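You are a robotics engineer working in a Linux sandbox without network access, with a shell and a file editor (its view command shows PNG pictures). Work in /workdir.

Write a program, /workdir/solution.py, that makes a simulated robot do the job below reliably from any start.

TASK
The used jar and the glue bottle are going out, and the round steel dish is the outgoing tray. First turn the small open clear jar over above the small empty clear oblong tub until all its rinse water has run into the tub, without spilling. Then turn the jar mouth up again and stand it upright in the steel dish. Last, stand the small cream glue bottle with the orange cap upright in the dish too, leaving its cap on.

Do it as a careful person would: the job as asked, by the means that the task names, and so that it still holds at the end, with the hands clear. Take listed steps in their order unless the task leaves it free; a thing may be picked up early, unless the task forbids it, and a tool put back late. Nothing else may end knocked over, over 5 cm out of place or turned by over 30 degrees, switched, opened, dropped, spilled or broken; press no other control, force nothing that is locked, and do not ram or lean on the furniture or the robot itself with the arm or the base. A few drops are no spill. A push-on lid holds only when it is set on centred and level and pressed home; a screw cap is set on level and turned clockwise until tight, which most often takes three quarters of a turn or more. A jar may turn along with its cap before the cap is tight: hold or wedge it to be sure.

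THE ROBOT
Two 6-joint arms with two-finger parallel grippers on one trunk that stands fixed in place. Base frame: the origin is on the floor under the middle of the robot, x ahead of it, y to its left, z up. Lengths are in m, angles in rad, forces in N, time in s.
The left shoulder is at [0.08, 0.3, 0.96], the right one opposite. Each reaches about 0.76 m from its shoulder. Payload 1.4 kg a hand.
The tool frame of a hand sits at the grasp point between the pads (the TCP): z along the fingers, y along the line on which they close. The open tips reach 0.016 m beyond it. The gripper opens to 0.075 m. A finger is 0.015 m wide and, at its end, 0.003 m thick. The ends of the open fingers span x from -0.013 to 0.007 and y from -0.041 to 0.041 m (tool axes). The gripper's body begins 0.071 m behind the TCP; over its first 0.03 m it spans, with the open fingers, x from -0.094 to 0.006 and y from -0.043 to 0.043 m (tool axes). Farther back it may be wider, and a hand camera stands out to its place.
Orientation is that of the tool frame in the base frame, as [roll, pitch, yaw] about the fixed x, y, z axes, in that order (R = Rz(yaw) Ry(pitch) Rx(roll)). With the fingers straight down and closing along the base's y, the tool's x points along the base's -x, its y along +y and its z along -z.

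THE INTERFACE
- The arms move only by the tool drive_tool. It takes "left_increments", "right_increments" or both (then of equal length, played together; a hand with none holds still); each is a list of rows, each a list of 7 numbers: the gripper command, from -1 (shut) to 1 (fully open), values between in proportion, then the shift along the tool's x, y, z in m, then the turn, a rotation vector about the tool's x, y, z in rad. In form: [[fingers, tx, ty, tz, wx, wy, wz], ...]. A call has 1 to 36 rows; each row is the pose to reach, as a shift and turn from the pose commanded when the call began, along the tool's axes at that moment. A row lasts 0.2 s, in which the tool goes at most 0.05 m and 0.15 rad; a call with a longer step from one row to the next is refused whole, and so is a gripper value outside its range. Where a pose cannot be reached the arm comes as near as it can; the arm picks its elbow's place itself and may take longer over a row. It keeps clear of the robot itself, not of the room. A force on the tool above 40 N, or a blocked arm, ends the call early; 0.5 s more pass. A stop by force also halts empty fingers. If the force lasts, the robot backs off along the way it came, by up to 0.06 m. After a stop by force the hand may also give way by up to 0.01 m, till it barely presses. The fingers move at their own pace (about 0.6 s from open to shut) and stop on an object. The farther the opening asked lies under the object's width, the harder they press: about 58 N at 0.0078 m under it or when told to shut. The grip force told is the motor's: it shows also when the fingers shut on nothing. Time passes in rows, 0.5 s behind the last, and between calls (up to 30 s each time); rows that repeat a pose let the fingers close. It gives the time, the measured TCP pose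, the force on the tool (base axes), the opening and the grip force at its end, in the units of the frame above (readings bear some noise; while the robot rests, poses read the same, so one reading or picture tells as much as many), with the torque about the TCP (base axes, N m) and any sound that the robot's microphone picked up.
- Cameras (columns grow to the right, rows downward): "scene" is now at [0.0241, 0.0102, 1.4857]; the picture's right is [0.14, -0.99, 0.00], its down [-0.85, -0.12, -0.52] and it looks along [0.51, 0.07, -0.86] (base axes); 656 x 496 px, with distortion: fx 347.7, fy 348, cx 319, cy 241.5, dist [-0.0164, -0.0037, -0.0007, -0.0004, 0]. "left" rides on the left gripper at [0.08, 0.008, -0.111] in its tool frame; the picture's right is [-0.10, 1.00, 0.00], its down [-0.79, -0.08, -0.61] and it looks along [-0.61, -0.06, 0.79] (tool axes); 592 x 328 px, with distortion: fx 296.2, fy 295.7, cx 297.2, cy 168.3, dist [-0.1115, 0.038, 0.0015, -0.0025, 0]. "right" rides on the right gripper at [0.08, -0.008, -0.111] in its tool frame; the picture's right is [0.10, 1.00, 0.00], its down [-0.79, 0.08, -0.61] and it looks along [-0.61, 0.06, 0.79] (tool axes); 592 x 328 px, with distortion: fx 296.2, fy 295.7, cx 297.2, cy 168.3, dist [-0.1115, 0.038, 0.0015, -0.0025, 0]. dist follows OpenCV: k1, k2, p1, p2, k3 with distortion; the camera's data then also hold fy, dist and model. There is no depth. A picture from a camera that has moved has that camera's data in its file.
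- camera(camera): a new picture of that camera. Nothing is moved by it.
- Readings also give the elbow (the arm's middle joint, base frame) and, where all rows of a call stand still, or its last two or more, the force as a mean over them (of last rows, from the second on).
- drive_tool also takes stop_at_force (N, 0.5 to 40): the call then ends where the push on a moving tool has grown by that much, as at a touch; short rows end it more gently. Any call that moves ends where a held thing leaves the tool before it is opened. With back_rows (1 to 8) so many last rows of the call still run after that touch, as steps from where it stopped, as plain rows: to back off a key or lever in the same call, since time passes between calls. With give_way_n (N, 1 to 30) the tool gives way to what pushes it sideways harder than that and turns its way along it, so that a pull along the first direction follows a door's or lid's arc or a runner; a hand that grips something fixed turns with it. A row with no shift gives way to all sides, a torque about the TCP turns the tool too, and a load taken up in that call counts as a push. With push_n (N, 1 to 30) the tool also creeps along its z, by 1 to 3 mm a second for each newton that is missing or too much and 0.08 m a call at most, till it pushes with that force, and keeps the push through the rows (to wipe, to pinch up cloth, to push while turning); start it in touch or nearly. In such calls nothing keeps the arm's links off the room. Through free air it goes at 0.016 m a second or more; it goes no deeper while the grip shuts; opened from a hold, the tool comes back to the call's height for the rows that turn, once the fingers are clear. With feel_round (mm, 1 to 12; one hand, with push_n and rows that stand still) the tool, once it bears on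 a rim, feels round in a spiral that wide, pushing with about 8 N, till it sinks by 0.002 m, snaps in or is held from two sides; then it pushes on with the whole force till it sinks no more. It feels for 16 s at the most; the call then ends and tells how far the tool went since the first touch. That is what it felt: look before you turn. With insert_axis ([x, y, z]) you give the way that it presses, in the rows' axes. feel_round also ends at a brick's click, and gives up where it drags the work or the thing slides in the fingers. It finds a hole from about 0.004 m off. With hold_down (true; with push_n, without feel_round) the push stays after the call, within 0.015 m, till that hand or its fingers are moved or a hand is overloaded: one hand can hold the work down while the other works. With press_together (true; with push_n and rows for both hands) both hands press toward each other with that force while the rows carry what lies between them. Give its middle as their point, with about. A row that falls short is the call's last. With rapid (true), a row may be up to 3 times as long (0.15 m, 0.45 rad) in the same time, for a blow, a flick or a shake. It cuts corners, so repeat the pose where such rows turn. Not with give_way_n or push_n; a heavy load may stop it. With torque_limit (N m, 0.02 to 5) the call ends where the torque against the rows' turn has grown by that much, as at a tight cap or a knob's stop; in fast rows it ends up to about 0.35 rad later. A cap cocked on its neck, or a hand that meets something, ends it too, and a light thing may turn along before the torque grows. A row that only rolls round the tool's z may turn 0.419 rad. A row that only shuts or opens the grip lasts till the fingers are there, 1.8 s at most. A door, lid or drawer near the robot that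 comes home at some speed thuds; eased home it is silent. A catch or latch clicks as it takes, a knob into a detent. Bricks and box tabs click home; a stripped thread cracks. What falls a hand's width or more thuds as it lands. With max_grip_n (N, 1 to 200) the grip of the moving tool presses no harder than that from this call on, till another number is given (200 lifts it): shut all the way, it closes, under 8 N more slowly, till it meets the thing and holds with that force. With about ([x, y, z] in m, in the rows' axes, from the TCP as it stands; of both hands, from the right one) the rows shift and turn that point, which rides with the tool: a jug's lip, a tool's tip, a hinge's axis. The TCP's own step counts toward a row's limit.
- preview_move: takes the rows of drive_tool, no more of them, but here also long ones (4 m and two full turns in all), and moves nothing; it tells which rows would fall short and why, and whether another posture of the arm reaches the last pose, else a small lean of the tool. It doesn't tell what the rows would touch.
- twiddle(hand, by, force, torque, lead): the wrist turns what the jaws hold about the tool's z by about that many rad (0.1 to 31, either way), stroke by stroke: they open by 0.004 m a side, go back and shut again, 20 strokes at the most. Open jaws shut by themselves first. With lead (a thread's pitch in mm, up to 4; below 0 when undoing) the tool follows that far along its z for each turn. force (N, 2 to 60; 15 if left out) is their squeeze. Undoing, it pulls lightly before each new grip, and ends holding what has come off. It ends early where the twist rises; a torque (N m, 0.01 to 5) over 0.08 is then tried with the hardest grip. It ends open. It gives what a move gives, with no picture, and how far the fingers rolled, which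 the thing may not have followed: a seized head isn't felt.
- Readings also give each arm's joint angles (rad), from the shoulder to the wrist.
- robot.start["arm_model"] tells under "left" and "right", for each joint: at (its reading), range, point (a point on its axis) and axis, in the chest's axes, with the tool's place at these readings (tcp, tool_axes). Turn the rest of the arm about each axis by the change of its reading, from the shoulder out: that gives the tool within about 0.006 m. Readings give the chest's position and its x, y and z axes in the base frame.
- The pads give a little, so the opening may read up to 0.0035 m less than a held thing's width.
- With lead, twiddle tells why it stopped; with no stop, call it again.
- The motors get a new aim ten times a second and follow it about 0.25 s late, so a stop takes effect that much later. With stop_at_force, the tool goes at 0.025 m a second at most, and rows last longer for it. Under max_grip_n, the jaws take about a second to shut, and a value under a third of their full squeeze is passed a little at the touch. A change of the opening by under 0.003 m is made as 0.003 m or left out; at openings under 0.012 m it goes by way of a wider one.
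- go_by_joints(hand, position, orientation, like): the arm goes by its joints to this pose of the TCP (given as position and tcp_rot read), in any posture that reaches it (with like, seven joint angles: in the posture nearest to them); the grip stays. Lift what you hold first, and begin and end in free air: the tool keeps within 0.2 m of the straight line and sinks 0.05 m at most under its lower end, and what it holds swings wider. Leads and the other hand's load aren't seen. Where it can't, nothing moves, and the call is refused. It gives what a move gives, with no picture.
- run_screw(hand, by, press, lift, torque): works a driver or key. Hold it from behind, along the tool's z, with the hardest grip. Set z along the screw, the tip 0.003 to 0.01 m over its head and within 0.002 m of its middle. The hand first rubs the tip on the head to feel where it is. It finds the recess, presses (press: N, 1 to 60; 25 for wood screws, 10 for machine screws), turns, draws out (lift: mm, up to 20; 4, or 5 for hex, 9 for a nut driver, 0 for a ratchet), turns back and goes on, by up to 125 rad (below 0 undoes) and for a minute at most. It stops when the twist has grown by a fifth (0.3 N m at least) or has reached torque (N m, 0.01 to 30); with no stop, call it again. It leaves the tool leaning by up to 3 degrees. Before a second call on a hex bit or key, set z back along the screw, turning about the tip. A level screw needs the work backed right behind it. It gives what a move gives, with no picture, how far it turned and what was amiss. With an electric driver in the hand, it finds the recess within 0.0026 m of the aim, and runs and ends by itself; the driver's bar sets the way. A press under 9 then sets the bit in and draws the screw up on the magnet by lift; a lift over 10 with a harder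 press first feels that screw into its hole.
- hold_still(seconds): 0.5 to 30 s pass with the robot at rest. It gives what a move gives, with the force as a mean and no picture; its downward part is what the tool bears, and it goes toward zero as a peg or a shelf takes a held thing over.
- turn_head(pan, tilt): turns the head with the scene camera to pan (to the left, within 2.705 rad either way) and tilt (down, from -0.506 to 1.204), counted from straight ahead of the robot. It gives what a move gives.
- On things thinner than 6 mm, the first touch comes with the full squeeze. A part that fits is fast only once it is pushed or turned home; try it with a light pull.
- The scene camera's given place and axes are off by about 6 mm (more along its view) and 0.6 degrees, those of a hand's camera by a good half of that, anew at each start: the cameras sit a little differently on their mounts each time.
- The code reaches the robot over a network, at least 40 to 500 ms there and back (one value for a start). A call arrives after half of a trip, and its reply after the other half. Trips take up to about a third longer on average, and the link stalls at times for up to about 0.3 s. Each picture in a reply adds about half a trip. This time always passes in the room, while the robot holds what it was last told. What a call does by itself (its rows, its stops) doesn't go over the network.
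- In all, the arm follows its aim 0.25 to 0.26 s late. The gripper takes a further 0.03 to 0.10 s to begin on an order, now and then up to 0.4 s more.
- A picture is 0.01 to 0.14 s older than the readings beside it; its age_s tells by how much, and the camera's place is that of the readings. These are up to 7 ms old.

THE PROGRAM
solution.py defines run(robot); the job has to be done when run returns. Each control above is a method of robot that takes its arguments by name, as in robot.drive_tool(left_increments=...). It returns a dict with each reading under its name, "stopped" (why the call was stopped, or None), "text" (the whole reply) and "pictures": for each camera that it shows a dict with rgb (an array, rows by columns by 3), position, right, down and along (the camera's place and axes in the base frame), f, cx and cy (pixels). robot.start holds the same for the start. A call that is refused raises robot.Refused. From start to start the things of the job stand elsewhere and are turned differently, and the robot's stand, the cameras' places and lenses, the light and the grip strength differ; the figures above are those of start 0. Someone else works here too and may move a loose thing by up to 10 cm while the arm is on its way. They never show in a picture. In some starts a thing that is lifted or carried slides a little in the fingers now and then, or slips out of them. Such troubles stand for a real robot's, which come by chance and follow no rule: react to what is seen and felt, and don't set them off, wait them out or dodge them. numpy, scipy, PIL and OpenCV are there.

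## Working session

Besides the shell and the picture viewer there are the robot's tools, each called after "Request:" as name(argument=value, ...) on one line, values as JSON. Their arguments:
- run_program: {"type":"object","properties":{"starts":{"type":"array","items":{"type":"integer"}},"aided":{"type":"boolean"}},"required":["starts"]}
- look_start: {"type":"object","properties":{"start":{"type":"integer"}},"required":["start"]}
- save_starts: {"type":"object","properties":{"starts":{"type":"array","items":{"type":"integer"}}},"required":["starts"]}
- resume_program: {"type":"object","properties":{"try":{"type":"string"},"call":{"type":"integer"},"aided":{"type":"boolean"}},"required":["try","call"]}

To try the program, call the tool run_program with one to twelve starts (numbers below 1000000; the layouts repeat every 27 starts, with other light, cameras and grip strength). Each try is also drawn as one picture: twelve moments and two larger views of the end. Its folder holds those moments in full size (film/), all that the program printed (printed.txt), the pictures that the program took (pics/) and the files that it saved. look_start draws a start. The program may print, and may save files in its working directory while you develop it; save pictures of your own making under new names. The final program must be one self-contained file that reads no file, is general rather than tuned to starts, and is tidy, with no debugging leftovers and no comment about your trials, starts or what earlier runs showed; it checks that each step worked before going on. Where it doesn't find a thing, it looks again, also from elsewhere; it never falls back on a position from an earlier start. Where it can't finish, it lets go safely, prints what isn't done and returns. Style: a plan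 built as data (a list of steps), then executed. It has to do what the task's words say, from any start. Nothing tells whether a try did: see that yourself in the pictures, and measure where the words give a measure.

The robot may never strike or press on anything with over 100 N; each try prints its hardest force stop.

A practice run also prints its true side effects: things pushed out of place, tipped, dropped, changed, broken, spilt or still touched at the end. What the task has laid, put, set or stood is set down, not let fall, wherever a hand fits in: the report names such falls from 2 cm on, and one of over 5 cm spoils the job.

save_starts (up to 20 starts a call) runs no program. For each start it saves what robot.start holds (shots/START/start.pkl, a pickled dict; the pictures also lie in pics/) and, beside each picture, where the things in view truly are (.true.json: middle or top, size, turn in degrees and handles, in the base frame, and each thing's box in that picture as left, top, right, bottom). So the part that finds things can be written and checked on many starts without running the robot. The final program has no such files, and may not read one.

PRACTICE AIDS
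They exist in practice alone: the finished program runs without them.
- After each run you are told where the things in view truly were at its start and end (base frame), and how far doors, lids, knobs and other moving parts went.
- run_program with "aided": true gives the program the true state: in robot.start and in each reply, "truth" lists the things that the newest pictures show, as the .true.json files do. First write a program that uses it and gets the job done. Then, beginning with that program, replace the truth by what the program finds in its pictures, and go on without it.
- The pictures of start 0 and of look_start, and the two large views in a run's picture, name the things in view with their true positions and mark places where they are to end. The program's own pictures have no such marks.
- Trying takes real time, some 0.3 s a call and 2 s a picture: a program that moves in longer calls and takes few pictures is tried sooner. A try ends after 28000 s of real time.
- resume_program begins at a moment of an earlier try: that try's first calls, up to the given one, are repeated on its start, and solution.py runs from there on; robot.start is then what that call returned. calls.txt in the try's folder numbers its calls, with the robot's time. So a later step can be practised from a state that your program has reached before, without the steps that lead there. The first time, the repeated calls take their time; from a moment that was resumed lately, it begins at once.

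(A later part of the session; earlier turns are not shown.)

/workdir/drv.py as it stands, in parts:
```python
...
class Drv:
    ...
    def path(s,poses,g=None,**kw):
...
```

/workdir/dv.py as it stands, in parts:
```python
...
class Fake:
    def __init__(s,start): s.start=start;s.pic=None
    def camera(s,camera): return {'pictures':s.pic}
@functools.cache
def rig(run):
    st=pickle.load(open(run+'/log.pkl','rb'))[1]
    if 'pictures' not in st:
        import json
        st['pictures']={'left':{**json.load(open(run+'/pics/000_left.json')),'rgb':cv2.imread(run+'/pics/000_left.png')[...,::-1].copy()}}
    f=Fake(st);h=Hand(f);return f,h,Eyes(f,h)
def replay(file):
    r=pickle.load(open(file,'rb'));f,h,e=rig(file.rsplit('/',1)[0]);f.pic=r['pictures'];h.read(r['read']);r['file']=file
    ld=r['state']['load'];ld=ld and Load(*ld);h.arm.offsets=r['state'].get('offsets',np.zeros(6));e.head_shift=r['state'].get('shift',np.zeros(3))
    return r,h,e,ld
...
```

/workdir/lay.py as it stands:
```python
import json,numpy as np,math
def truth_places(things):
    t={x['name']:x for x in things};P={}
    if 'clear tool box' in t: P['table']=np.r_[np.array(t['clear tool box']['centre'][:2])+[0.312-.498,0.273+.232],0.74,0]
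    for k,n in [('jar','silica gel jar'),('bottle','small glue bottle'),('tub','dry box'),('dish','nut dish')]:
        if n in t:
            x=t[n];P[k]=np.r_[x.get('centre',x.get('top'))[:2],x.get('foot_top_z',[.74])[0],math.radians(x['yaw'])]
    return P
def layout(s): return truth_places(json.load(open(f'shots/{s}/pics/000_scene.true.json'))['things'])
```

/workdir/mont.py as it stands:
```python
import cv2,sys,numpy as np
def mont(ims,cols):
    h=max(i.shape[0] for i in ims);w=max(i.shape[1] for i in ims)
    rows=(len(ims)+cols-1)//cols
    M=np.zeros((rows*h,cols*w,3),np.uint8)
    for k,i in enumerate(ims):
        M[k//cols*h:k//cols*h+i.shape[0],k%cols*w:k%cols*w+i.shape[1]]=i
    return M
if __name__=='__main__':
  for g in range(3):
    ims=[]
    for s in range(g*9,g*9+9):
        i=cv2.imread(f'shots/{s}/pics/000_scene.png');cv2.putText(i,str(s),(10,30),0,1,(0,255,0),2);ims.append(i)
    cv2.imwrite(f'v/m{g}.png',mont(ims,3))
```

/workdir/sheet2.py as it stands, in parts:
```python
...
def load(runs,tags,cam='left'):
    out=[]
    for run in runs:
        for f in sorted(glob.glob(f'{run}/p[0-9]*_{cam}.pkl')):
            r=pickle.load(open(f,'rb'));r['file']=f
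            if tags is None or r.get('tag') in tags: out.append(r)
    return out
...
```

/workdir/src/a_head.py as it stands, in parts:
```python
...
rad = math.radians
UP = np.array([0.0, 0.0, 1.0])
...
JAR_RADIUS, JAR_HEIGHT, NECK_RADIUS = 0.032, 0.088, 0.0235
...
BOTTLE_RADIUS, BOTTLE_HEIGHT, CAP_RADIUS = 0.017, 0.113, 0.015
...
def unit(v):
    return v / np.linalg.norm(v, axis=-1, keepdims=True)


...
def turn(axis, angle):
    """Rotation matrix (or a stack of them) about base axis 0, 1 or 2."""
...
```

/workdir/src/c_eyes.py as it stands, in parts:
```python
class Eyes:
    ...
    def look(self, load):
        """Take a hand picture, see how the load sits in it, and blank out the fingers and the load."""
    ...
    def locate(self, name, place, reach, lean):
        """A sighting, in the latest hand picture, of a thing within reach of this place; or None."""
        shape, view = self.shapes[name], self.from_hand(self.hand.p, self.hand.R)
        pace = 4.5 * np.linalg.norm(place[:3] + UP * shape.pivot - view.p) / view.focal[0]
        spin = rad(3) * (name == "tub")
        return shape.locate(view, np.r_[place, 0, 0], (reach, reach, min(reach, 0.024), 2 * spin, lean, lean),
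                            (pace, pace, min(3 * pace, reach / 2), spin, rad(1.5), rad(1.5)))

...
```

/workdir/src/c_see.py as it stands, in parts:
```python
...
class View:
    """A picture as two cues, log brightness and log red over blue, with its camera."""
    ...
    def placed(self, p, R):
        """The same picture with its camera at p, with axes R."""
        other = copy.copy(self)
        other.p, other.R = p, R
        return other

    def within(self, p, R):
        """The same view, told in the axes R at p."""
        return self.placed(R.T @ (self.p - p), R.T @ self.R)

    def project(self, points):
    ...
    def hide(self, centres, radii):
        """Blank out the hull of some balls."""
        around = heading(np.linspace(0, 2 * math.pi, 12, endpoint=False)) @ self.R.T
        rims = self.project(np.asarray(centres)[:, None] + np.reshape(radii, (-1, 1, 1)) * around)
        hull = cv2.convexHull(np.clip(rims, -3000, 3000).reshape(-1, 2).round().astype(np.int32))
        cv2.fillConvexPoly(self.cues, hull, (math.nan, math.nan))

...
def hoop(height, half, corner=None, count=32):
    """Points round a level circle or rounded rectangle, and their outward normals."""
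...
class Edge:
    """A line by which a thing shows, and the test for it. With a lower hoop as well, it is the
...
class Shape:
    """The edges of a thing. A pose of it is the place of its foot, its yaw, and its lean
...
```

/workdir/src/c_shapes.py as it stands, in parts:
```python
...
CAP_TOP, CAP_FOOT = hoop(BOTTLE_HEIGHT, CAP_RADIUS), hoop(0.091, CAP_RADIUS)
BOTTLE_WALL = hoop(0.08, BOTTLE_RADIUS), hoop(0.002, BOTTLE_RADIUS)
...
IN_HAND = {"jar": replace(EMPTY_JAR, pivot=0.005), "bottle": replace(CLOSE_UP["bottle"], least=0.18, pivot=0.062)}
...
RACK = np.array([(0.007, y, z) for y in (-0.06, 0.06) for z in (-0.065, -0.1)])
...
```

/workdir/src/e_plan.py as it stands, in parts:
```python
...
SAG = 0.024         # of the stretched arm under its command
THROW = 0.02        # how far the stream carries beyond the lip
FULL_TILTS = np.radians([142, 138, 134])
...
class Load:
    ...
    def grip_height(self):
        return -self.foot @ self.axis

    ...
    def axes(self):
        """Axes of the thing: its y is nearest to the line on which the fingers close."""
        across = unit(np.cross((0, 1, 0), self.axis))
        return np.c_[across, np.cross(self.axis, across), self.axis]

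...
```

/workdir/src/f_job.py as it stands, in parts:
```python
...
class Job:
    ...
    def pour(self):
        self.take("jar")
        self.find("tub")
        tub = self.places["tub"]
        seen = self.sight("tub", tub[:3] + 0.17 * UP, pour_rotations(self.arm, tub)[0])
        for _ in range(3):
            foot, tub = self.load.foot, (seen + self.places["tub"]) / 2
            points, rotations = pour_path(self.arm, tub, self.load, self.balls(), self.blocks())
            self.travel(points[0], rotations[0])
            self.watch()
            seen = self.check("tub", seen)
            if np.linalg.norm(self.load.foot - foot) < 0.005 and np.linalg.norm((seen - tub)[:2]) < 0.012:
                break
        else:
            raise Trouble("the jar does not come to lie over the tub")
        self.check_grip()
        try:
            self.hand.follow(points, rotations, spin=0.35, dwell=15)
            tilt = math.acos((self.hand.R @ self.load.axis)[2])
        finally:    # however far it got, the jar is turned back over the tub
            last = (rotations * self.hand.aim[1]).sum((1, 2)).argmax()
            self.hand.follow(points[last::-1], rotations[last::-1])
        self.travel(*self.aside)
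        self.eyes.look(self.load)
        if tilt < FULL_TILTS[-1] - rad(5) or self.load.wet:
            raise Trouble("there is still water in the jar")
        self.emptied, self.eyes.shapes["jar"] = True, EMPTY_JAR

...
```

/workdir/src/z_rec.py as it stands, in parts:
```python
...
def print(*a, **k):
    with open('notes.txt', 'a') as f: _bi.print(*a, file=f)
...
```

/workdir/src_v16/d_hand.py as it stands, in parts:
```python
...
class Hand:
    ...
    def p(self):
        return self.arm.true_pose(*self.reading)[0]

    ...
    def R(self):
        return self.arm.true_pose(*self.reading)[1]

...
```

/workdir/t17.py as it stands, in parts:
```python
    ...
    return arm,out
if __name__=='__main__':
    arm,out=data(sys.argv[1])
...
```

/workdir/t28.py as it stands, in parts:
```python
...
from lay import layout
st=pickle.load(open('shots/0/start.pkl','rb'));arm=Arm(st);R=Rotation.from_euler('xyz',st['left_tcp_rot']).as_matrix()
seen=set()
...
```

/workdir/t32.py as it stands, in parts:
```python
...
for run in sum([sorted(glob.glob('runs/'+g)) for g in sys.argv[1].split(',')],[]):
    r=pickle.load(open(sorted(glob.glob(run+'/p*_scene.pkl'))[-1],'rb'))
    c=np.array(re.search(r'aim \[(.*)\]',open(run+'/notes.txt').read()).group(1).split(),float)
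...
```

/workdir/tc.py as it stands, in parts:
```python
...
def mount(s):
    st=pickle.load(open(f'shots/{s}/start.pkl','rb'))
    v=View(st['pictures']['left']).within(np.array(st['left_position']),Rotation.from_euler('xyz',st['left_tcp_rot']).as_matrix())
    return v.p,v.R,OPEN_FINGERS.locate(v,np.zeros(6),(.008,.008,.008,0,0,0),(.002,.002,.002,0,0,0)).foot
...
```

Request:
run_program(starts=[116], aided=true)

```text
start 116: the program ran to its end; ended at 69 s after 32 calls; force stops 0; side effects: bead jar is still touched; something was spilt; picture: runs/024_start116/film.png
truly, at the start (base frame, m): silica gel jar middle [0.488, 0.161, 0.784], turned -174.0 degrees; dry box middle [0.568, -0.068, 0.77], turned -112.0 degrees; nut dish top [0.365, -0.068, 0.754], turned 119.0 degrees; small glue bottle middle [0.429, 0.087, 0.795], turned -27.0 degrees; grey note card middle [0.383, -0.285, 0.84], its own corners [[0.317, -0.262, 0.746], [0.441, -0.249, 0.744], [0.448, -0.303, 0.937], [0.324, -0.315, 0.938]], 31% lying open; duct tape roll middle [0.4, -0.328, 0.824], turned 0.0 degrees; parts leaflet middle [0.443, -0.253, 0.849], its own corners [[0.311, -0.235, 0.744], [0.511, -0.343, 0.744], [0.515, -0.344, 0.954], [0.311, -0.225, 0.954]], 6% lying open; bubble mailer middle [0.443, -0.208, 0.894], its own corners [[0.344, -0.215, 0.744], [0.542, -0.215, 0.744], [0.542, -0.215, 1.044], [0.344, -0.215, 1.044]], 3% lying open; clear tool box middle [0.448, -0.282, 0.805], turned -90.0 degrees; near blue lid flap middle [0.452, -0.413, 0.841], turned to 222.0 degrees (shut 0.0, open 222.0); rear blue lid flap middle [0.444, -0.175, 0.83], turned to 258.0 degrees (shut 0.0, open 258.0); glue bottle cap middle [0.429, 0.087, 0.842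], turned -27.0 degrees; white gauge strip middle [0.418, -0.447, 0.741], its own corners [[0.382, -0.475, 0.74], [0.463, -0.439, 0.74], [0.454, -0.419, 0.74], [0.373, -0.455, 0.74]], 100% lying open; steel parts dish middle [0.365, -0.068, 0.761], turned 119.0 degrees; nozzle pack middle [0.628, 0.128, 0.749], turned -8.0 degrees; big laptop escape key middle [0.504, -0.549, 0.76], slid to -0.0 (shut 0.0, open 0.002)
truly, at the end (base frame, m): silica gel jar middle [0.412, 0.294, 0.95], turned 104.0 degrees; dry box middle [0.568, -0.068, 0.77], turned -111.0 degrees; nut dish top [0.365, -0.068, 0.754], turned 119.0 degrees; small glue bottle middle [0.429, 0.087, 0.795], turned -27.0 degrees; grey note card middle [0.383, -0.285, 0.84], its own corners [[0.317, -0.262, 0.746], [0.441, -0.249, 0.744], [0.448, -0.303, 0.937], [0.324, -0.315, 0.938]], 31% lying open; duct tape roll middle [0.4, -0.328, 0.824], turned 0.0 degrees; parts leaflet middle [0.443, -0.253, 0.849], its own corners [[0.311, -0.235, 0.744], [0.511, -0.343, 0.744], [0.515, -0.344, 0.954], [0.311, -0.225, 0.954]], 6% lying open; bubble mailer middle [0.443, -0.208, 0.894], its own corners [[0.344, -0.215, 0.744], [0.542, -0.215, 0.744], [0.542, -0.215, 1.044], [0.344, -0.215, 1.044]], 3% lying open; clear tool box middle [0.448, -0.282, 0.805], turned -90.0 degrees; near blue lid flap middle [0.452, -0.413, 0.841], turned to 222.0 degrees (shut 0.0, open 222.0); rear blue lid flap middle [0.444, -0.175, 0.83], turned to 258.0 degrees (shut 0.0, open 258.0); white gauge strip middle [0.418, -0.447, 0.741], its own corners [[0.382, -0.475, 0.74], [0.463, -0.439, 0.74], [0.454, -0.419, 0.74], [0.373, -0.455, 0.74]], 100% lying open; glue bottle cap middle [0.429, 0.087, 0.842], turned -27.0 degrees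; steel parts dish middle [0.365, -0.068, 0.761], turned 119.0 degrees; big laptop escape key middle [0.504, -0.549, 0.76], slid to -0.0 (shut 0.0, open 0.002); nozzle pack middle [0.628, 0.128, 0.749], turned -8.0 degrees
truly, parts that move: near blue lid flap turns from 0 (shut) to 222 (open) degrees: 222 at the start, 222 to 222 on the way, 222 at the end; rear blue lid flap turns from 0 (shut) to 258 (open) degrees: 258 at the start, 258 to 258 on the way, 258 at the end; big laptop escape key slides from 0 (shut) to 2 (open) mm: -0 at the start, -0 to -0 on the way, -0 at the end; small printer start button slides from 0 (shut) to 2 (open) mm: -0 at the start, -0 to -0 on the way, -0 at the end; small printer arm slides from 6 (shut) to -130 (open) mm: -0 at the start, -0 to -0 on the way, -0 at the end; small printer head slides from -90 (shut) to 20 (open) mm: 0 at the start, 0 to 0 on the way, 0 at the end
```

```bash
cd /workdir; cat > t35.py <<'E'
"""true lip at each call of the pour: ahead = toward the mouth's side, across the tub"""
from dv import *
np.set_printoptions(precision=0)
ims=[]
for run in sum([sorted(glob.glob('runs/'+g)) for g in sys.argv[1].split(',')],[]):
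    log,st=pickle.load(open(run+'/log.pkl','rb'));o=run[5:].replace('start','').ljust(9)
    fs=sorted(glob.glob(run+'/p*_scene.pkl'));recs=[pickle.load(open(f,'rb')) for f in fs]
    tub=[t for t in recs[0]['truth'] if t['name']=='dry box'][0];c=np.array(tub['centre']);n=turn(2,rad(tub['yaw']))[:,1];n=n*-np.sign(n[0]);top=0;prev=None
    for i,(cc,nn,k,r) in enumerate(log):
        t={t['name']:t for t in r.get('truth',[])}.get('silica gel jar')
        if t and t['tilt']>max(45,top) and t['centre']!=prev:
            top=t['tilt']+2;prev=t['centre'];R=Rotation.from_euler('xyz',r['left_tcp_rot']).as_matrix();ax=R@(.5,0,-.866);ax=unit(ax*(1,1,0))*np.sin(rad(t['tilt']))+UP*np.cos(rad(t['tilt']))
            lip=t['centre']+.044*ax+NECK_RADIUS*unit(ax*ax[2]-UP)-np.r_[c[:2],.801]
            o+=f" | {t['tilt']:3d}° {lip@unit(ax*(1,1,0))*1000:3.0f} acr {lip@n*1000:3.0f} h {lip[2]*1000:3.0f}"
    print(o)
    best=None
    for r in [r for r in recs if r['state'].get('emptied')] or recs[-1:]:
        v=View(r['pictures']['scene']);v.p=v.p+r['state']['shift']
        g=np.stack(np.meshgrid(np.linspace(.15,-.13,230),np.linspace(.14,-.14,230),indexing='ij'),-1)
        P=np.dstack([g+c[:2],np.full(g.shape[:2],.74)]);uv=v.project(P.reshape(-1,3)).reshape(230,230,2).astype(np.float32)
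        im=cv2.remap(r['pictures']['scene']['rgb'][...,::-1].copy(),uv[...,0],uv[...,1],cv2.INTER_CUBIC)
        sc=((im.mean(2)>60)&(im.mean(2)<200)).mean()
        if best is None or sc>best[0]: best=sc,im
    im=cv2.convertScaleAbs(best[1],alpha=1.2);cv2.putText(im,run[5:].replace('start',''),(2,10),0,.35,(0,255,255),1);ims.append(im)
cv2.imwrite('v/a.png',mont(ims,min(6,len(ims))))
E
python3 t35.py '019_start116,019_start110,019_start108,022_*,023_*,024_*'
```

```text
019_116   |  46°   3 acr   0 h  95 | 140°  -1 acr   0 h 165
019_110   |  56°  -0 acr  -2 h 100 | 142°  -2 acr  -2 h 147
019_108   |  64°   3 acr   1 h 101 | 142°   1 acr   0 h 143
022_116   |  55° -25 acr -22 h  84 |  71° -32 acr -27 h  75 |  76° -31 acr -26 h  63 |  85° -30 acr -25 h  49 |  91° -29 acr -25 h  54 | 100° -29 acr -26 h  71 | 109° -29 acr -28 h  87 | 114° -27 acr -27 h  95 | 125° -26 acr -29 h 118 | 138° -27 acr -30 h 139
023_116   |  47°   8 acr   5 h  95 |  80°  11 acr  11 h  60 | 115°   8 acr   8 h  87 | 141°   6 acr   7 h 158
024_116   |  57° -38 acr -42 h  82 |  83° -43 acr -44 h  60 | 112° -40 acr -40 h 123 | 133° -31 acr -30 h 177
```

View /workdir/v/a.png

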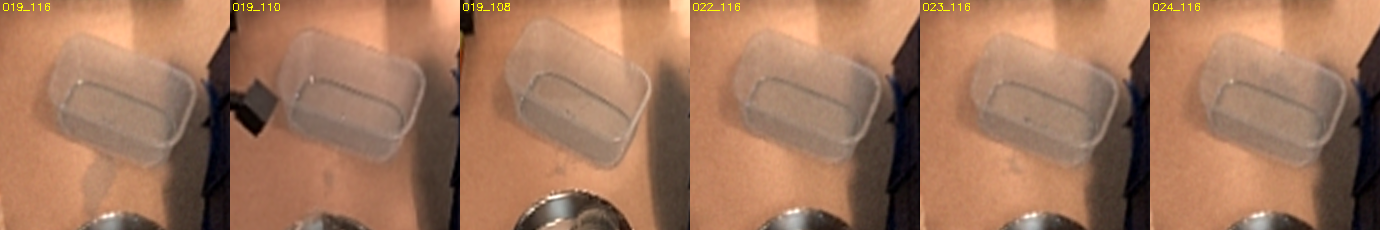

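```bash
cd /workdir; sed -i 's/^THROW = 0.02   /THROW = 0.017  /' src/e_plan.py; sed -i 's/spin=0.35, dwell=15/spin=0.11, dwell=15/' src/f_job.py; grep -n "THROW" src/e_plan.py; grep -A48 "grasp bottle" runs/019_start108/notes.txt | grep -v survey | cut -c1-150 | head -48; for s in 113 122 121; do echo == $s; grep -B12 "not settle" runs/019_start$s/notes.txt | grep -v "load sc"| cut -c1-150; done
```

```text
22:THROW = 0.017       # how far the stream carries beyond the lip
150:    p = np.c_[tub[:2] - lip[:, :2] - THROW * axis[:, :2], -lip[:, 2]]
  grasp bottle 120 az -120
   57 p021 take:bottle/sight:bottle                     bottle sc 0.42 d [ 5  7 -2] rel [   1    7 -167] true-app [-1 -1] lag [-1  1 -3] off [ 0.   1.
   59 p022 take:bottle/come_down:bottle                 bottle sc 0.43 d [ 1  1 -2] rel [   1    1 -162] true-app [-2 -3] lag [ 1  3 -2] 
   61 p023 take:bottle/come_down:bottle                 bottle sc 0.46 d [ 2  0 13] rel [ -1  -2 -95] true-app [-3 -3] lag [ 0  3 -3] 
Trouble while trying to take the glue bottle: the hand does not settle over the bottle
  grasp bottle 120 az -120
   69 p026 take:bottle/sight:bottle                     bottle sc 0.42 d [ 6  6 -4] rel [   5    5 -163] true-app [-2 -1] lag [0 1 3] off [ 0.2  1.1 -
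   71 p027 take:bottle/come_down:bottle                 bottle sc 0.43 d [1 2 2] rel [   0    1 -160] true-app [-2 -3] lag [1 2 3] 
   75 p028 take:bottle/come_down:bottle                 bottle sc 0.44 d [ 1  0 14] rel [  0  -3 -91] true-app [-3 -3] lag [1 0 0] 
Trouble while trying to take the glue bottle: the hand does not settle over the bottle
  grasp bottle 120 az -120
   83 p031 take:bottle/sight:bottle                     bottle sc 0.36 d [  5   4 -11] rel [   4    4 -170] true-app [-2  0] lag [1 1 3] off [ 0.4  0.
   85 p032 take:bottle/come_down:bottle                 bottle sc 0.38 d [ 0  0 -6] rel [   0   -1 -169] true-app [-2  0] lag [1 3 2] 
   88 p033 take:bottle/come_down:bottle                 bottle sc 0.35 d [ 2 -3  6] rel [  2  -7 -99] true-app [-4  4] lag [ 2  2 -1] 
   91 p034 take:bottle/come_down:bottle                 bottle sc 0.44 d [ 1  4 16] rel [ -2   1 -88] true-app [-5  0] lag [ 0 -1  2] 
Trouble while trying to take the glue bottle: the hand does not settle over the bottle
  grasp bottle 120 az -120
   99 p037 take:bottle/sight:bottle                     bottle sc 0.37 d [  3   2 -16] rel [   3    0 -176] true-app [-2  2] lag [1 0 2] off [ 0.4  0.
  102 p038 take:bottle/come_down:bottle                 bottle sc 0.41 d [ 1  2 10] rel [  -1   -1 -152] true-app [-3  0] lag [ 0  3 -3] 
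  104 p039 take:bottle/come_down:bottle                 bottle sc 0.39 d [ 1  1 19] rel [ -2  -1 -89] true-app [-4 -2] lag [-1  3 -4] 
Trouble while trying to take the glue bottle: the hand does not settle over the bottle
  grasp bottle 120 az -120
  112 p042 take:bottle/sight:bottle                     bottle sc 0.34 d [  3   2 -14] rel [   3    0 -173] true-app [-2  2] lag [1 0 3] off [ 0.6  0.
  115 p043 take:bottle/come_down:bottle                 bottle sc 0.44 d [ 2  3 11] rel [   0    1 -150] true-app [-4 -2] lag [ 0  3 -2] 
  117 p044 take:bottle/come_down:bottle                 bottle sc 0.47 d [ 1 -2  3] rel [   0   -5 -104] true-app [-6  0] lag [ 0  2 -2] 
  119 p045 take:bottle/come_down:bottle                 bottle sc 0.41 d [ 1 -2  1] rel [ -2  -5 -63] true-app [-6  2] lag [-1  2 -4] 
  122 p046    load sc 0.34 grip [-5  0 59] pitch 120 side 0 wet False 0.04 w 0.0332
  125 p048    load sc 0.35 grip [-5  0 60] pitch 120 side 0 wet False 0.04 w 0.0332
  125 p048 stand:bottle/sight:dish                      dish sc 0.45 d [-5 -4  0] rel [  15  -66 -171] true-app [2 4] lag [ 1 -1  1] off [ 0.4  0.6 -5
  128 p049    load sc 0.37 grip [-5  0 61] pitch 120 side 0 wet False 0.04 w 0.0332
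  128 p049 stand:bottle/come_down:dish                  dish sc 0.47 d [ 0 -1 -2] rel [ -16  -43 -175] true-app [2 5] lag [-1 -4  1] 
  131 p050    load sc 0.35 grip [-5  0 62] pitch 120 side 0 wet False 0.04 w 0.0332
  131 p050 stand:bottle/come_down:dish                  dish sc 0.46 d [-1  2  0] rel [ -14  -34 -124] true-app [3 3] lag [-2 -2 -3] 
  133 p051    load sc 0.35 grip [-5  0 60] pitch 120 side 0 wet False 0.04 w 0.0332
  133 p051 stand:bottle/come_down:dish                  dish sc 0.43 d [ 1 -1 -1] rel [-11 -34 -92] true-app [2 4] lag [-2 -2 -4] 
  release at 2 lag [-2  0 -4]
  145 p053 stand:bottle/confirm                         dish sc 0.35 d [-6 -2  0] rel [  83  -92 -165] true-app [4 2] lag [0 0 5] off [ 0.3  0.6 -4.6]
  145 p053 stand:bottle/confirm                         jar sc 0.38 d [-1 -4 -5] rel [  75 -117 -156] true-app [3 5] lag [0 0 5] 
  145 p053 stand:bottle/confirm                         bottle sc 0.50 d [ 3 -1 -2] rel [  98  -57 -153] true-app [4 5] lag [0 0 5] 
Done: the jar is emptied and stands in the dish with the glue bottle.
cpu 27 calls 146 seats {'jar': [-8, -25], 'bottle': [15, 34]} true {'jar': [-9, -22], 'bottle': [15, 37]}
== 113
   54 p021 take:bottle/sight:bottle                     bottle sc 0.46 d [-2  2 -7] rel [  -2   -2 -168] true-app [-2  3] lag [ 0 -3  1] off [ 5.7 -0.
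   56 p022 take:bottle/come_down:bottle                 bottle sc 0.42 d [0 0 0] rel [   0   -2 -160] true-app [-2  4] lag [ 0 -1  2] 
   59 p023 take:bottle/come_down:bottle                 bottle sc 0.46 d [0 5 5] rel [   2    2 -101] true-app [-2 -1] lag [-1  1 -3] 
   62 p024 take:bottle/come_down:bottle                 bottle sc 0.38 d [ 0 -1 -4] rel [  1  -6 -65] true-app [-2  0] lag [ 0  1 -3] 
   67 p026 survey [] {'dish': [0, 2], 'tub': [1, -5]}
   68 p027 stand:bottle/sight:dish                      dish sc 0.40 d [ 0 -7  4] rel [  42   -7 -191] true-app [0 6] lag [ 0 -2  1] off [ 5.9 -0.6  1
   71 p028 stand:bottle/come_down:dish                  dish sc 0.35 d [ 2  3 -2] rel [ -24  -32 -171] true-app [-2  3] lag [0 1 0] 
   74 p029 stand:bottle/come_down:dish                  dish sc 0.34 d [-1 -1 -2] rel [ -21  -32 -120] true-app [-1  4] lag [-1  0 -5] 
Trouble while trying to stand the glue bottle in the dish: the hand does not settle over the dish
== 122
   63 p025 take:bottle/come_down:bottle                 bottle sc 0.29 d [ 0  4 -2] rel [  0   7 -64] true-app [-1 -1] lag [-3  0 -3] 
   65 p026 take:bottle/come_down:bottle                 bottle sc 0.29 d [0 0 0] rel [  2   5 -60] true-app [-1 -2] lag [-2  1 -2] 
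   70 p028 survey [] {'dish': [-1, -5], 'tub': [1, -4]}
   71 p029 stand:bottle/sight:dish                      dish sc 0.44 d [1 1 8] rel [  -1  -15 -194] true-app [0 4] lag [ 1 -3  1] off [ 2.   0.2 -1.3]
   74 p030 stand:bottle/come_down:dish                  dish sc 0.36 d [-1 -1 -6] rel [  34   22 -188] true-app [1 5] lag [ 1 -1  3] 
   77 p031 stand:bottle/come_down:dish                  dish sc 0.34 d [0 1 0] rel [  31   22 -127] true-app [1 5] lag [ 0  2 -4] 
   79 p032 stand:bottle/come_down:dish                  dish sc 0.32 d [ 1 -1 -1] rel [ 30  16 -91] true-app [0 6] lag [ 1  2 -5] 
Trouble while trying to stand the glue bottle in the dish: the hand does not settle over the dish
== 121
   10 p004 take:jar/come_down:jar                       jar sc 0.39 d [0 3 1] rel [   0    6 -133] true-app [-1  1] lag [ 3  2 12] 
   13 p005 take:jar/come_down:jar                       jar sc 0.42 d [-1 -2  3] rel [  0   0 -74] true-app [1 3] lag [-1  1 -7] 
   15 p006 take:jar/come_down:jar                       jar sc 0.38 d [-1  0 -2] rel [ -2   1 -37] true-app [1 3] lag [-2 -1 -8] 
   17 p007 take:jar/come_down:jar                       jar sc 0.38 d [ 0 -2  0] rel [ -1   1 -34] true-app [1 5] lag [-3 -1 -8] 
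  release at 2 lag [ 0  0 -2]
Trouble while trying to take the jar: the jar slid in the fingers
   36 p009 survey [0.52 0.48 0.5  0.55] {'dish': [-2, -4], 'jar': [-1, -4], 'bottle': [-1, -4], 'tub': [-8, -5]}
  grasp jar 120 az 100
   39 p010 survey [0.53 0.47 0.49 0.55] {'dish': [-3, -3], 'jar': [-1, -4], 'bottle': [-2, -4], 'tub': [-7, -5]}
   40 p011 take:jar/sight:jar                           jar sc 0.39 d [-2  0  9] rel [  56  -57 -129] true-app [4 3] lag [ 0 -1 -3] off [2.1 0.9 1.2] 
   42 p012 take:jar/come_down:jar                       jar sc 0.42 d [  3  -1 -11] rel [   2    0 -147] true-app [1 4] lag [ 0 -3 -5] 
Trouble while trying to take the jar: the hand does not settle over the jar
```

```bash
cd /workdir; cat dl.py; grep "load sc" runs/019_start113/notes.txt | tail -9; grep "load sc" runs/019_start122/notes.txt | tail -10; python3 dl.py 019_start113/p028 019_start113/p029 019_start122/p031 019_start122/p032 019_start122/p029
```

```text
"""draw the load estimate"""
from dv import *
ims=[]
for f in sys.argv[1:]:
    f=glob.glob('runs/'+f+'*')[0];r,h,e,ld=replay(f);v=View(r['pictures']['left']).placed(e.lens,e.mount.R);old=copy.copy(ld);e.look(ld)
    S=CLOSE_UP[ld.name];print(f,(e.lens-e.mount.p)*1000,ld.foot*1000,ld.axis)
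    ims.append(draw(r['pictures']['left'],v,[(S,old.foot,old.axes(),(0,0,255)),(S,ld.foot,ld.axes(),(0,255,0))],(140,0,460,328),1.5,f[5:-9]))
cv2.imwrite('v/a.png',np.vstack([np.hstack(ims[i:i+3]+[ims[0]*0]*(3-len(ims[i:i+3]))) for i in range(0,len(ims),3)]))
   39 p017    load sc 0.45 grip [-1  0 27] pitch 122 side 0 wet False 0.04 w 0.0619
   65 p025    load sc 0.36 grip [-6  0 53] pitch 90 side 0 wet False 0.04 w 0.0328
   68 p027    load sc 0.27 grip [-6  0 54] pitch 90 side 0 wet False 0.04 w 0.0328
   71 p028    load sc 0.21 grip [-6  0 55] pitch 90 side 0 wet False 0.04 w 0.0328
   74 p029    load sc 0.22 grip [-6  0 84] pitch 90 side 0 wet False 0.04 w 0.0328
   81 p032    load sc 0.24 grip [-6  0 55] pitch 90 side 0 wet False 0.04 w 0.0328
   84 p033    load sc 0.24 grip [-6  0 62] pitch 90 side 0 wet False 0.04 w 0.0328
   87 p034    load sc 0.25 grip [-6  0 56] pitch 90 side 0 wet False 0.04 w 0.0328
   89 p035    load sc 0.27 grip [-6  0 56] pitch 90 side 0 wet False 0.04 w 0.0328
   42 p018    load sc 0.38 grip [-4  0 44] pitch 118 side 0 wet False 0.03 w 0.061
   68 p027    load sc 0.29 grip [-5  0 59] pitch 100 side 0 wet False 0.03 w 0.033
   71 p029    load sc 0.19 grip [-5  0 70] pitch 100 side 0 wet False 0.03 w 0.033
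   74 p030    load sc 0.23 grip [-5  0 63] pitch 100 side 0 wet False 0.03 w 0.033
   77 p031    load sc 0.24 grip [-5  0 61] pitch 100 side 0 wet False 0.03 w 0.033
   79 p032    load sc 0.18 grip [-5  0 84] pitch 100 side 0 wet False 0.03 w 0.033
   87 p035    load sc 0.21 grip [-5  0 61] pitch 100 side 0 wet False 0.03 w 0.033
   89 p036    load sc 0.21 grip [-5  0 61] pitch 100 side 0 wet False 0.03 w 0.033
   92 p037    load sc 0.25 grip [-5  0 63] pitch 100 side 0 wet False 0.03 w 0.033
   94 p038    load sc 0.19 grip [-5  0 60] pitch 100 side 0 wet False 0.03 w 0.033
runs/019_start113/p028_left.pkl [ 1.108  2.359 -3.975] [-6.19   0.    55.039] [ 0.008  0.    -1.   ]
runs/019_start113/p029_left.pkl [ 1.108  2.359 -3.975] [-6.42   0.    83.681] [ 0.008  0.    -1.   ]
runs/019_start122/p031_left.pkl [-2.789 -2.768 -0.771] [-15.455   0.     59.019] [ 0.175  0.    -0.985]
runs/019_start122/p032_left.pkl [-2.789 -2.768 -0.771] [-19.437   0.     81.379] [ 0.175  0.    -0.985]
runs/019_start122/p029_left.pkl [-2.789 -2.768 -0.771] [-17.096   0.     68.23 ] [ 0.175  0.    -0.985]
```

View /workdir/v/a.png

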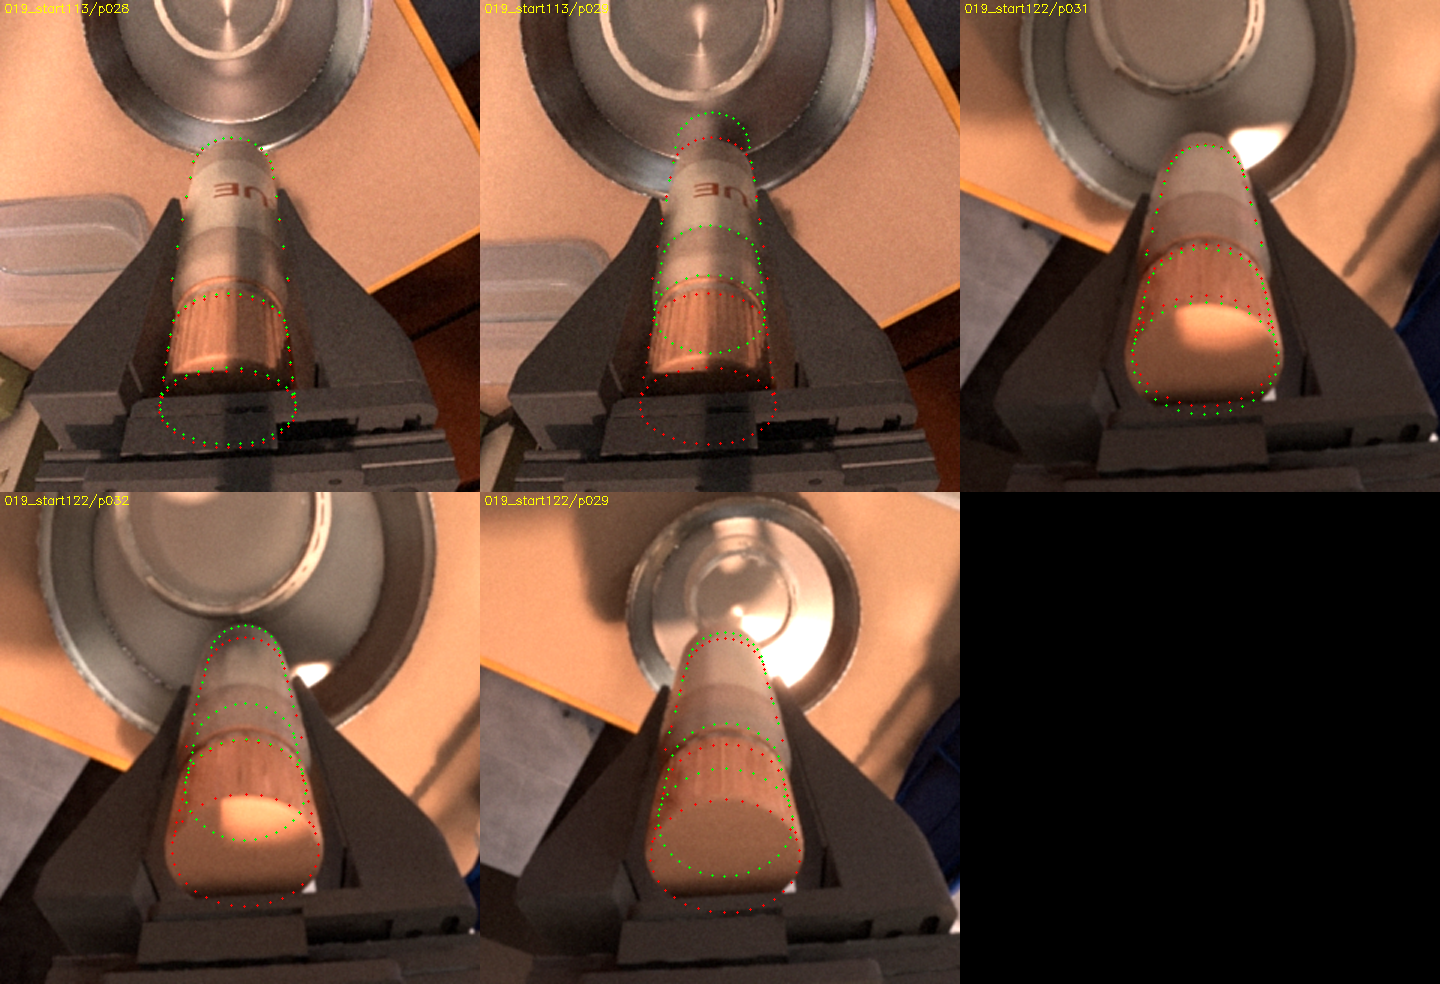

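```bash
cd /workdir; cat t27.py; cat t26.py
```

```text
"""chain the in-hand fit over recorded pictures"""
from dv import *
N={'jar':'silica gel jar','bottle':'small glue bottle'}
sc=[];_l=Shape.locate
def loc(s,*a,**k):
    least,s.least=s.least,-9
    r=_l(s,*a,**k);s.least=least;sc.append(r.score);return r if r.score>=least else None
Shape.locate=loc
for run in sum([sorted(glob.glob('runs/'+g)) for g in sys.argv[1].split(',')],[]):
    ld=None;o=''
    for f in sorted(glob.glob(run+'/p*_left.pkl')):
        r,h,e,l2=replay(f)
        if l2 is None: ld=None;continue
        if l2.name not in sys.argv[2]: continue
        if ld is None:
            ld=l2;ld.wet=ld.name=='jar';g=-ld.foot@ld.axes()*1000;o+=f"\n{run[5:]:8s} {ld.name[0]} [{g[0]:.0f},{g[2]:.0f},{np.degrees(ld.pitch()):.0f}]"
        e.look(ld);g=-ld.foot@ld.axes()*1000
        o+=f" {g[0]:.0f},{g[2]:.0f},{np.degrees(ld.pitch()):.0f}({sc[-1]*100:.0f})"
        o+='W'*int(ld.wet)
    print(o[1:])
"""true motion of held things in the fingers: along-axis / across position, tilt residual"""
from t21 import *
np.set_printoptions(precision=0)
O=pickle.load(open('offsets.pkl','rb'))
for run in sum([sorted(glob.glob('runs/'+g)) for g in sys.argv[1].split(',')],[]):
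    arm,rows=gather(run)
    if run in O: x=O[run];fk=lambda J:(lambda p,R:(p+x[6:9],R))(*arm.pose(unjoint(J+x[:6])))
    else:
        arm.offsets=pickle.load(open(sorted(glob.glob(run+'/p*pkl'))[-1],'rb'))['state']['offsets'];fk=lambda J:arm.true_pose(*arm.pose(unjoint(J)))
    for h in sorted({r[0] for r in rows}):
        rr=[r for r in rows if r[0]==h];p,R=fk(rr[0][2]);ax=R.T@UP*(1,0,1);ax=unit(ax);ac=np.cross((0,1,0),ax);o=[];last=None
        for _,c,J,C,t,name in rr:
            p,R=fk(J);d=R.T@(C-p);pt=D(np.arccos((R@ax)[2]));v=np.array([d@ac*1000,d@ax*1000,t-pt])
            if last is None or np.abs(v-last).max()>2.5: o.append(f"{c}:{v[0]:.0f},{v[1]:.0f},t{t}({pt:.0f})");last=v
        print(run[5:],name,' '.join(o))
```

```bash
cd /workdir; export OMP_NUM_THREADS=1 OPENBLAS_NUM_THREADS=1; cat > t36.py <<'E'
"""in-hand bottle: score profile along the slide for several models; truth from the true bottle centre"""
from dv import *
import os
if not os.path.exists('inhand.pkl'):
    data=[]
    for run in sorted(glob.glob('runs/01[5-9]_*')):
        if not os.path.exists(run+'/log.pkl'): continue
        ld=None
        for f in sorted(glob.glob(run+'/p*_left.pkl')):
            try: r,h,e,l2=replay(f)
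            except Exception as x: print(f,x);break
            if l2 is None or l2.name!='bottle': ld=None;continue
            if ld is None: ld=l2;base=None
            T={t['name']:t for t in r['truth']}.get('small glue bottle')
            v=View(r['pictures']['left']).placed(e.lens,e.mount.R);v.hide(RACK,.002)
            e.look(None)
            tr=None if T is None else -((np.array(T['centre'])-h.p)@h.R)@ld.axis+.055
            data.append((f,v.within(ld.foot,ld.axes()),ld.grip_height(),tr))
    pickle.dump(data,open('inhand.pkl','wb'))
data=pickle.load(open('inhand.pkl','rb'));print(len(data))
CAP_EDGE=hoop(0.091,CAP_RADIUS)
M={'old':IN_HAND['bottle'],
 'a':Shape([Edge(sharp,CAP_TOP),Edge(warmer,CAP_TOP,CAP_FOOT,(0.3,0.5,2),2),Edge(sharp,*BOTTLE_WALL,(0,2,1))],.18,.062,.25),
 'b':Shape([Edge(sharp,CAP_TOP,weight=.5),Edge(warmer,CAP_TOP,CAP_FOOT,(0,0,1),1),Edge(sharp,*BOTTLE_WALL,(0,2,1),.5)],.18,.062,.25),
}
if __name__=='__main__':
  spread, step = np.array([(0, 0, 0.036, 0, 0, 0), (0, 0.0006, 0.004, 0, rad(0.4), 0)])
  out={}
  for k,S in M.items():
    S=replace(S,least=-9);res=[]
    for f,v,g,tr in data:
        s=S.locate(v,np.zeros(6),spread,step);res.append((g-s.foot[2],s.score))
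    out[k]=np.array(res)
  last=None
  for i,(f,v,g,tr) in enumerate(data):
    run=f.split('/')[1]
    if run!=last: print('\n'+run.replace('start',''),end=' ')
    last=run;vals=[out[k][i] for k in M]
    print('['+' '.join(f"{a*1000:.0f}" for a,b in vals)+(f" T{tr*1000:.0f}]" if tr is not None else ']'),end='')
  print()
  for k in M: print(k,np.percentile(out[k][:,1],[0,5,50]))
E
python3 t36.py
```

```text
219

015_1 [61 60 60 T57][60 60 60 T57][61 60 60 T56][42 60 60 T57][60 60 60 T57][59 60 60 T56][61 60 60 T56]
015_12 [56 57 63 T57][55 63 63 T53][64 63 63 T53][57 57 57 T53][56 63 63 T53][63 63 63 T52][63 63 63 T53]
015_13 [94 94 93 T90][93 93 93 T91][92 93 93 T91][95 96 96 T94][95 96 96 T93][95 96 96 T93]
015_21 [59 59 59 T59][60 60 60 T54][60 60 60 T55][60 60 60 T54][60 60 60 T55]
015_3 [60 66 66 T58][60 60 66 T59][60 66 66 T58][60 61 66 T58][60 60 66 T58][60 60 66 T58]
015_5 [59 64 64 T69][59 64 64 T66][64 64 64 T68][59 64 64 T67][65 64 64 T68][65 64 64 T66][64 64 64 T65][59 64 64 T67][64 64 64 T66][64 64 64 T67][63 64 64 T63][63 63 68 T73][62 68 68 T72][67 68 68 T72][67 68 68 T72]
016_12 [57 64 57 T51][56 63 64 T50][56 63 64 T51][56 56 63 T50][56 57 57 T51][56 56 57 T50][56 57 57 T50]
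016_17 [66 66 72 T61][68 74 74 T61][67 74 74 T62][67 74 74 T61][67 74 74 T61][68 73 74 T61][68 68 68 T61]
016_5 [61 66 66 T60][61 67 67 T61][61 67 67 T60][67 67 67 T61][62 67 67 T60]
016_8 [58 58 58 T60][56 63 63 T61][57 63 62 T62][63 63 63 T61][57 63 63 T61][63 63 63 T61][64 63 63 T61]
017_11 [59 59 59 T53][58 63 63 T55][58 63 63 T54][57 63 63 T53][57 63 63 T54][57 63 63 T54]
017_15 [63 63 63 T61][64 64 64 T61][61 64 63 T61][62 63 64 T61][64 63 63 T61]
017_18 [59 59 60 T61][61 61 62 T62][61 62 62 T62][61 62 62 T61][61 62 62 T61]
017_19 [63 69 69 T57][63 69 69 T59][69 69 69 T59][63 69 69 T59][62 63 69 T58][63 63 63 T59][63 63 63 T59]
017_20 [58 58 58 T61][58 58 59 T62][58 58 58 T61][58 58 58 T61][58 58 58 T61]
017_22 [62 62 62 T58][62 61 68 T57][61 61 62 T58][61 61 64 T58][61 61 62 T58]
017_23 [58 58 58 T61][58 63 63 T62][57 63 63 T61][63 63 63 T61][58 63 63 T61]
017_24 [61 61 61 T52][61 61 61 T52][61 61 61 T52][61 61 61 T52][55 61 61 T52]
017_26 [66 66 67 T62][61 66 67 T63][61 67 67 T63][61 67 67 T62][61 67 67 T62]
017_4 [62 62 62 T52][62 62 62 T53][62 62 62 T53][63 63 63 T53][62 62 63 T53][57 63 62 T53]
017_9 [78 78 78 T63][79 79 79 T66][80 79 79 T66][71 79 79 T66][71 71 79 T67][71 71 79 T67][71 71 72 T67]
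018_11 [62 64 64 T58][62 69 69 T60][70 70 70 T59][64 70 70 T59][65 64 70 T59][64 64 70 T58]
018_20 [87 86 86 T92][65 65 65 T67][63 65 65 T67][64 65 65 T67][65 65 65 T68][64 65 65 T67]
018_25 [60 66 65 T62][65 65 65 T64][64 64 66 T65][64 65 65 T65][64 65 65 T65]
019_108 [59 59 47 T63][60 61 49 T60][61 61 60 T60][60 61 57 T59][60 60 57 T60]
019_109 [76 76 76 T77][76 76 76 T77][75 78 77 T76][76 77 76 T76][76 76 77 T77]
019_110 [62 61 61 T61][61 62 62 T63][61 61 61 T63][62 62 62 T63][61 61 61 T63]
019_111 [60 66 66 T55][65 66 66 T56][60 66 66 T55][60 66 66 T55][60 66 66 T55]
019_113 [53 54 54 T59][54 62 62 T60][55 62 62 T59][84 61 61 T59][55 62 61 T59][62 62 62 T58][56 62 62 T59][56 62 62 T58]
019_114 [64 67 67 T62][63 68 68 T65][61 68 68 T64][63 68 67 T64][64 68 68 T64]
019_115 [59 59 64 T60][60 64 64 T63][58 64 64 T62][61 65 64 T62][59 59 65 T63]
019_116 [80 85 84 T79][57 61 61 T56][59 64 65 T61][60 65 65 T60][60 65 65 T59][60 64 65 T60][59 65 65 T60]
019_118 [62 63 63 T58][57 63 63 T57][58 63 63 T57][63 63 63 T57][63 63 63 T57]
019_120 [63 63 63 T52][63 63 63 T50][64 64 63 T52][64 64 63 T50][56 63 63 T50]
019_121 [60 65 65 T55][60 64 65 T56][60 65 65 T56][59 66 65 T56][59 65 64 T57]
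019_122 [59 60 67 T56][70 70 70 T54][63 71 71 T55][61 71 71 T55][84 71 71 T54][58 70 70 T55][61 70 71 T55][63 62 71 T55][61 70 70 T55]
old [0.18  0.213 0.303]
a [0.276 0.338 0.414]
b [0.352 0.395 0.474]
```

```bash
cd /workdir; export OMP_NUM_THREADS=1 OPENBLAS_NUM_THREADS=1; cat > t37.py <<'E'
from t36 import *
from multiprocessing import Pool
M={'old':IN_HAND['bottle']}
for hz,rr in ((.091,.015),(.088,.015),(.087,.016),(.085,.016)):
  for w in (0.5,1):
    M[f'{hz} {rr} {w}']=Shape([Edge(sharp,CAP_TOP),Edge(warmer,CAP_TOP,hoop(hz,rr),(0.3,0.3,2),2*w),Edge(sharp,*BOTTLE_WALL,(0,2,1))],.18,.062,.25)
spread, step = np.array([(0, 0, 0.036, 0, 0, 0), (0, 0.0006, 0.004, 0, rad(0.4), 0)])
def job(k):
    S=replace(M[k],least=-9);res=[]
    for f,v,g,tr in data:
        s=S.locate(v,np.zeros(6),spread,step);res.append((g-s.foot[2],s.score,tr))
    res=np.array(res);e=(res[:,0]-res[:,2])*1000;runs=np.array([d[0].split('/')[1] for d in data])
    j=np.concatenate([e[runs==r]-np.median(e[runs==r]) for r in set(runs)])
    return f"{k:18s} bias {np.mean(e):.1f} sd {np.std(e):.1f} range {e.min():.0f} {e.max():.0f} jitter {np.std(j):.1f} max {np.abs(j).max():.0f} score {np.percentile(res[:,1],[0,5,50])}"
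with Pool(2) as p:
    for o in p.map(job,list(M)): print(o)
E
python3 t37.py
```

```text
219
old                bias 2.3 sd 5.4 range -15 29 jitter 3.7 max 28 score [0.18  0.213 0.303]
0.091 0.015 0.5    bias 3.7 sd 5.0 range -10 16 jitter 2.7 max 9 score [0.236 0.275 0.352]
0.091 0.015 1      bias 4.6 sd 5.2 range -10 17 jitter 2.3 max 12 score [0.286 0.35  0.417]
0.088 0.015 0.5    bias 1.6 sd 4.6 range -13 13 jitter 1.7 max 9 score [0.253 0.28  0.367]
0.088 0.015 1      bias 2.0 sd 4.8 range -10 13 jitter 1.9 max 8 score [0.297 0.343 0.434]
0.087 0.016 0.5    bias -0.3 sd 5.5 range -19 8 jitter 1.9 max 20 score [0.233 0.292 0.366]
0.087 0.016 1      bias -0.1 sd 5.6 range -19 19 jitter 2.4 max 22 score [0.295 0.358 0.437]
0.085 0.016 0.5    bias -1.6 sd 5.8 range -22 18 jitter 2.9 max 23 score [0.251 0.299 0.366]
0.085 0.016 1      bias -1.8 sd 5.6 range -19 16 jitter 2.3 max 21 score [0.312 0.361 0.435]
```

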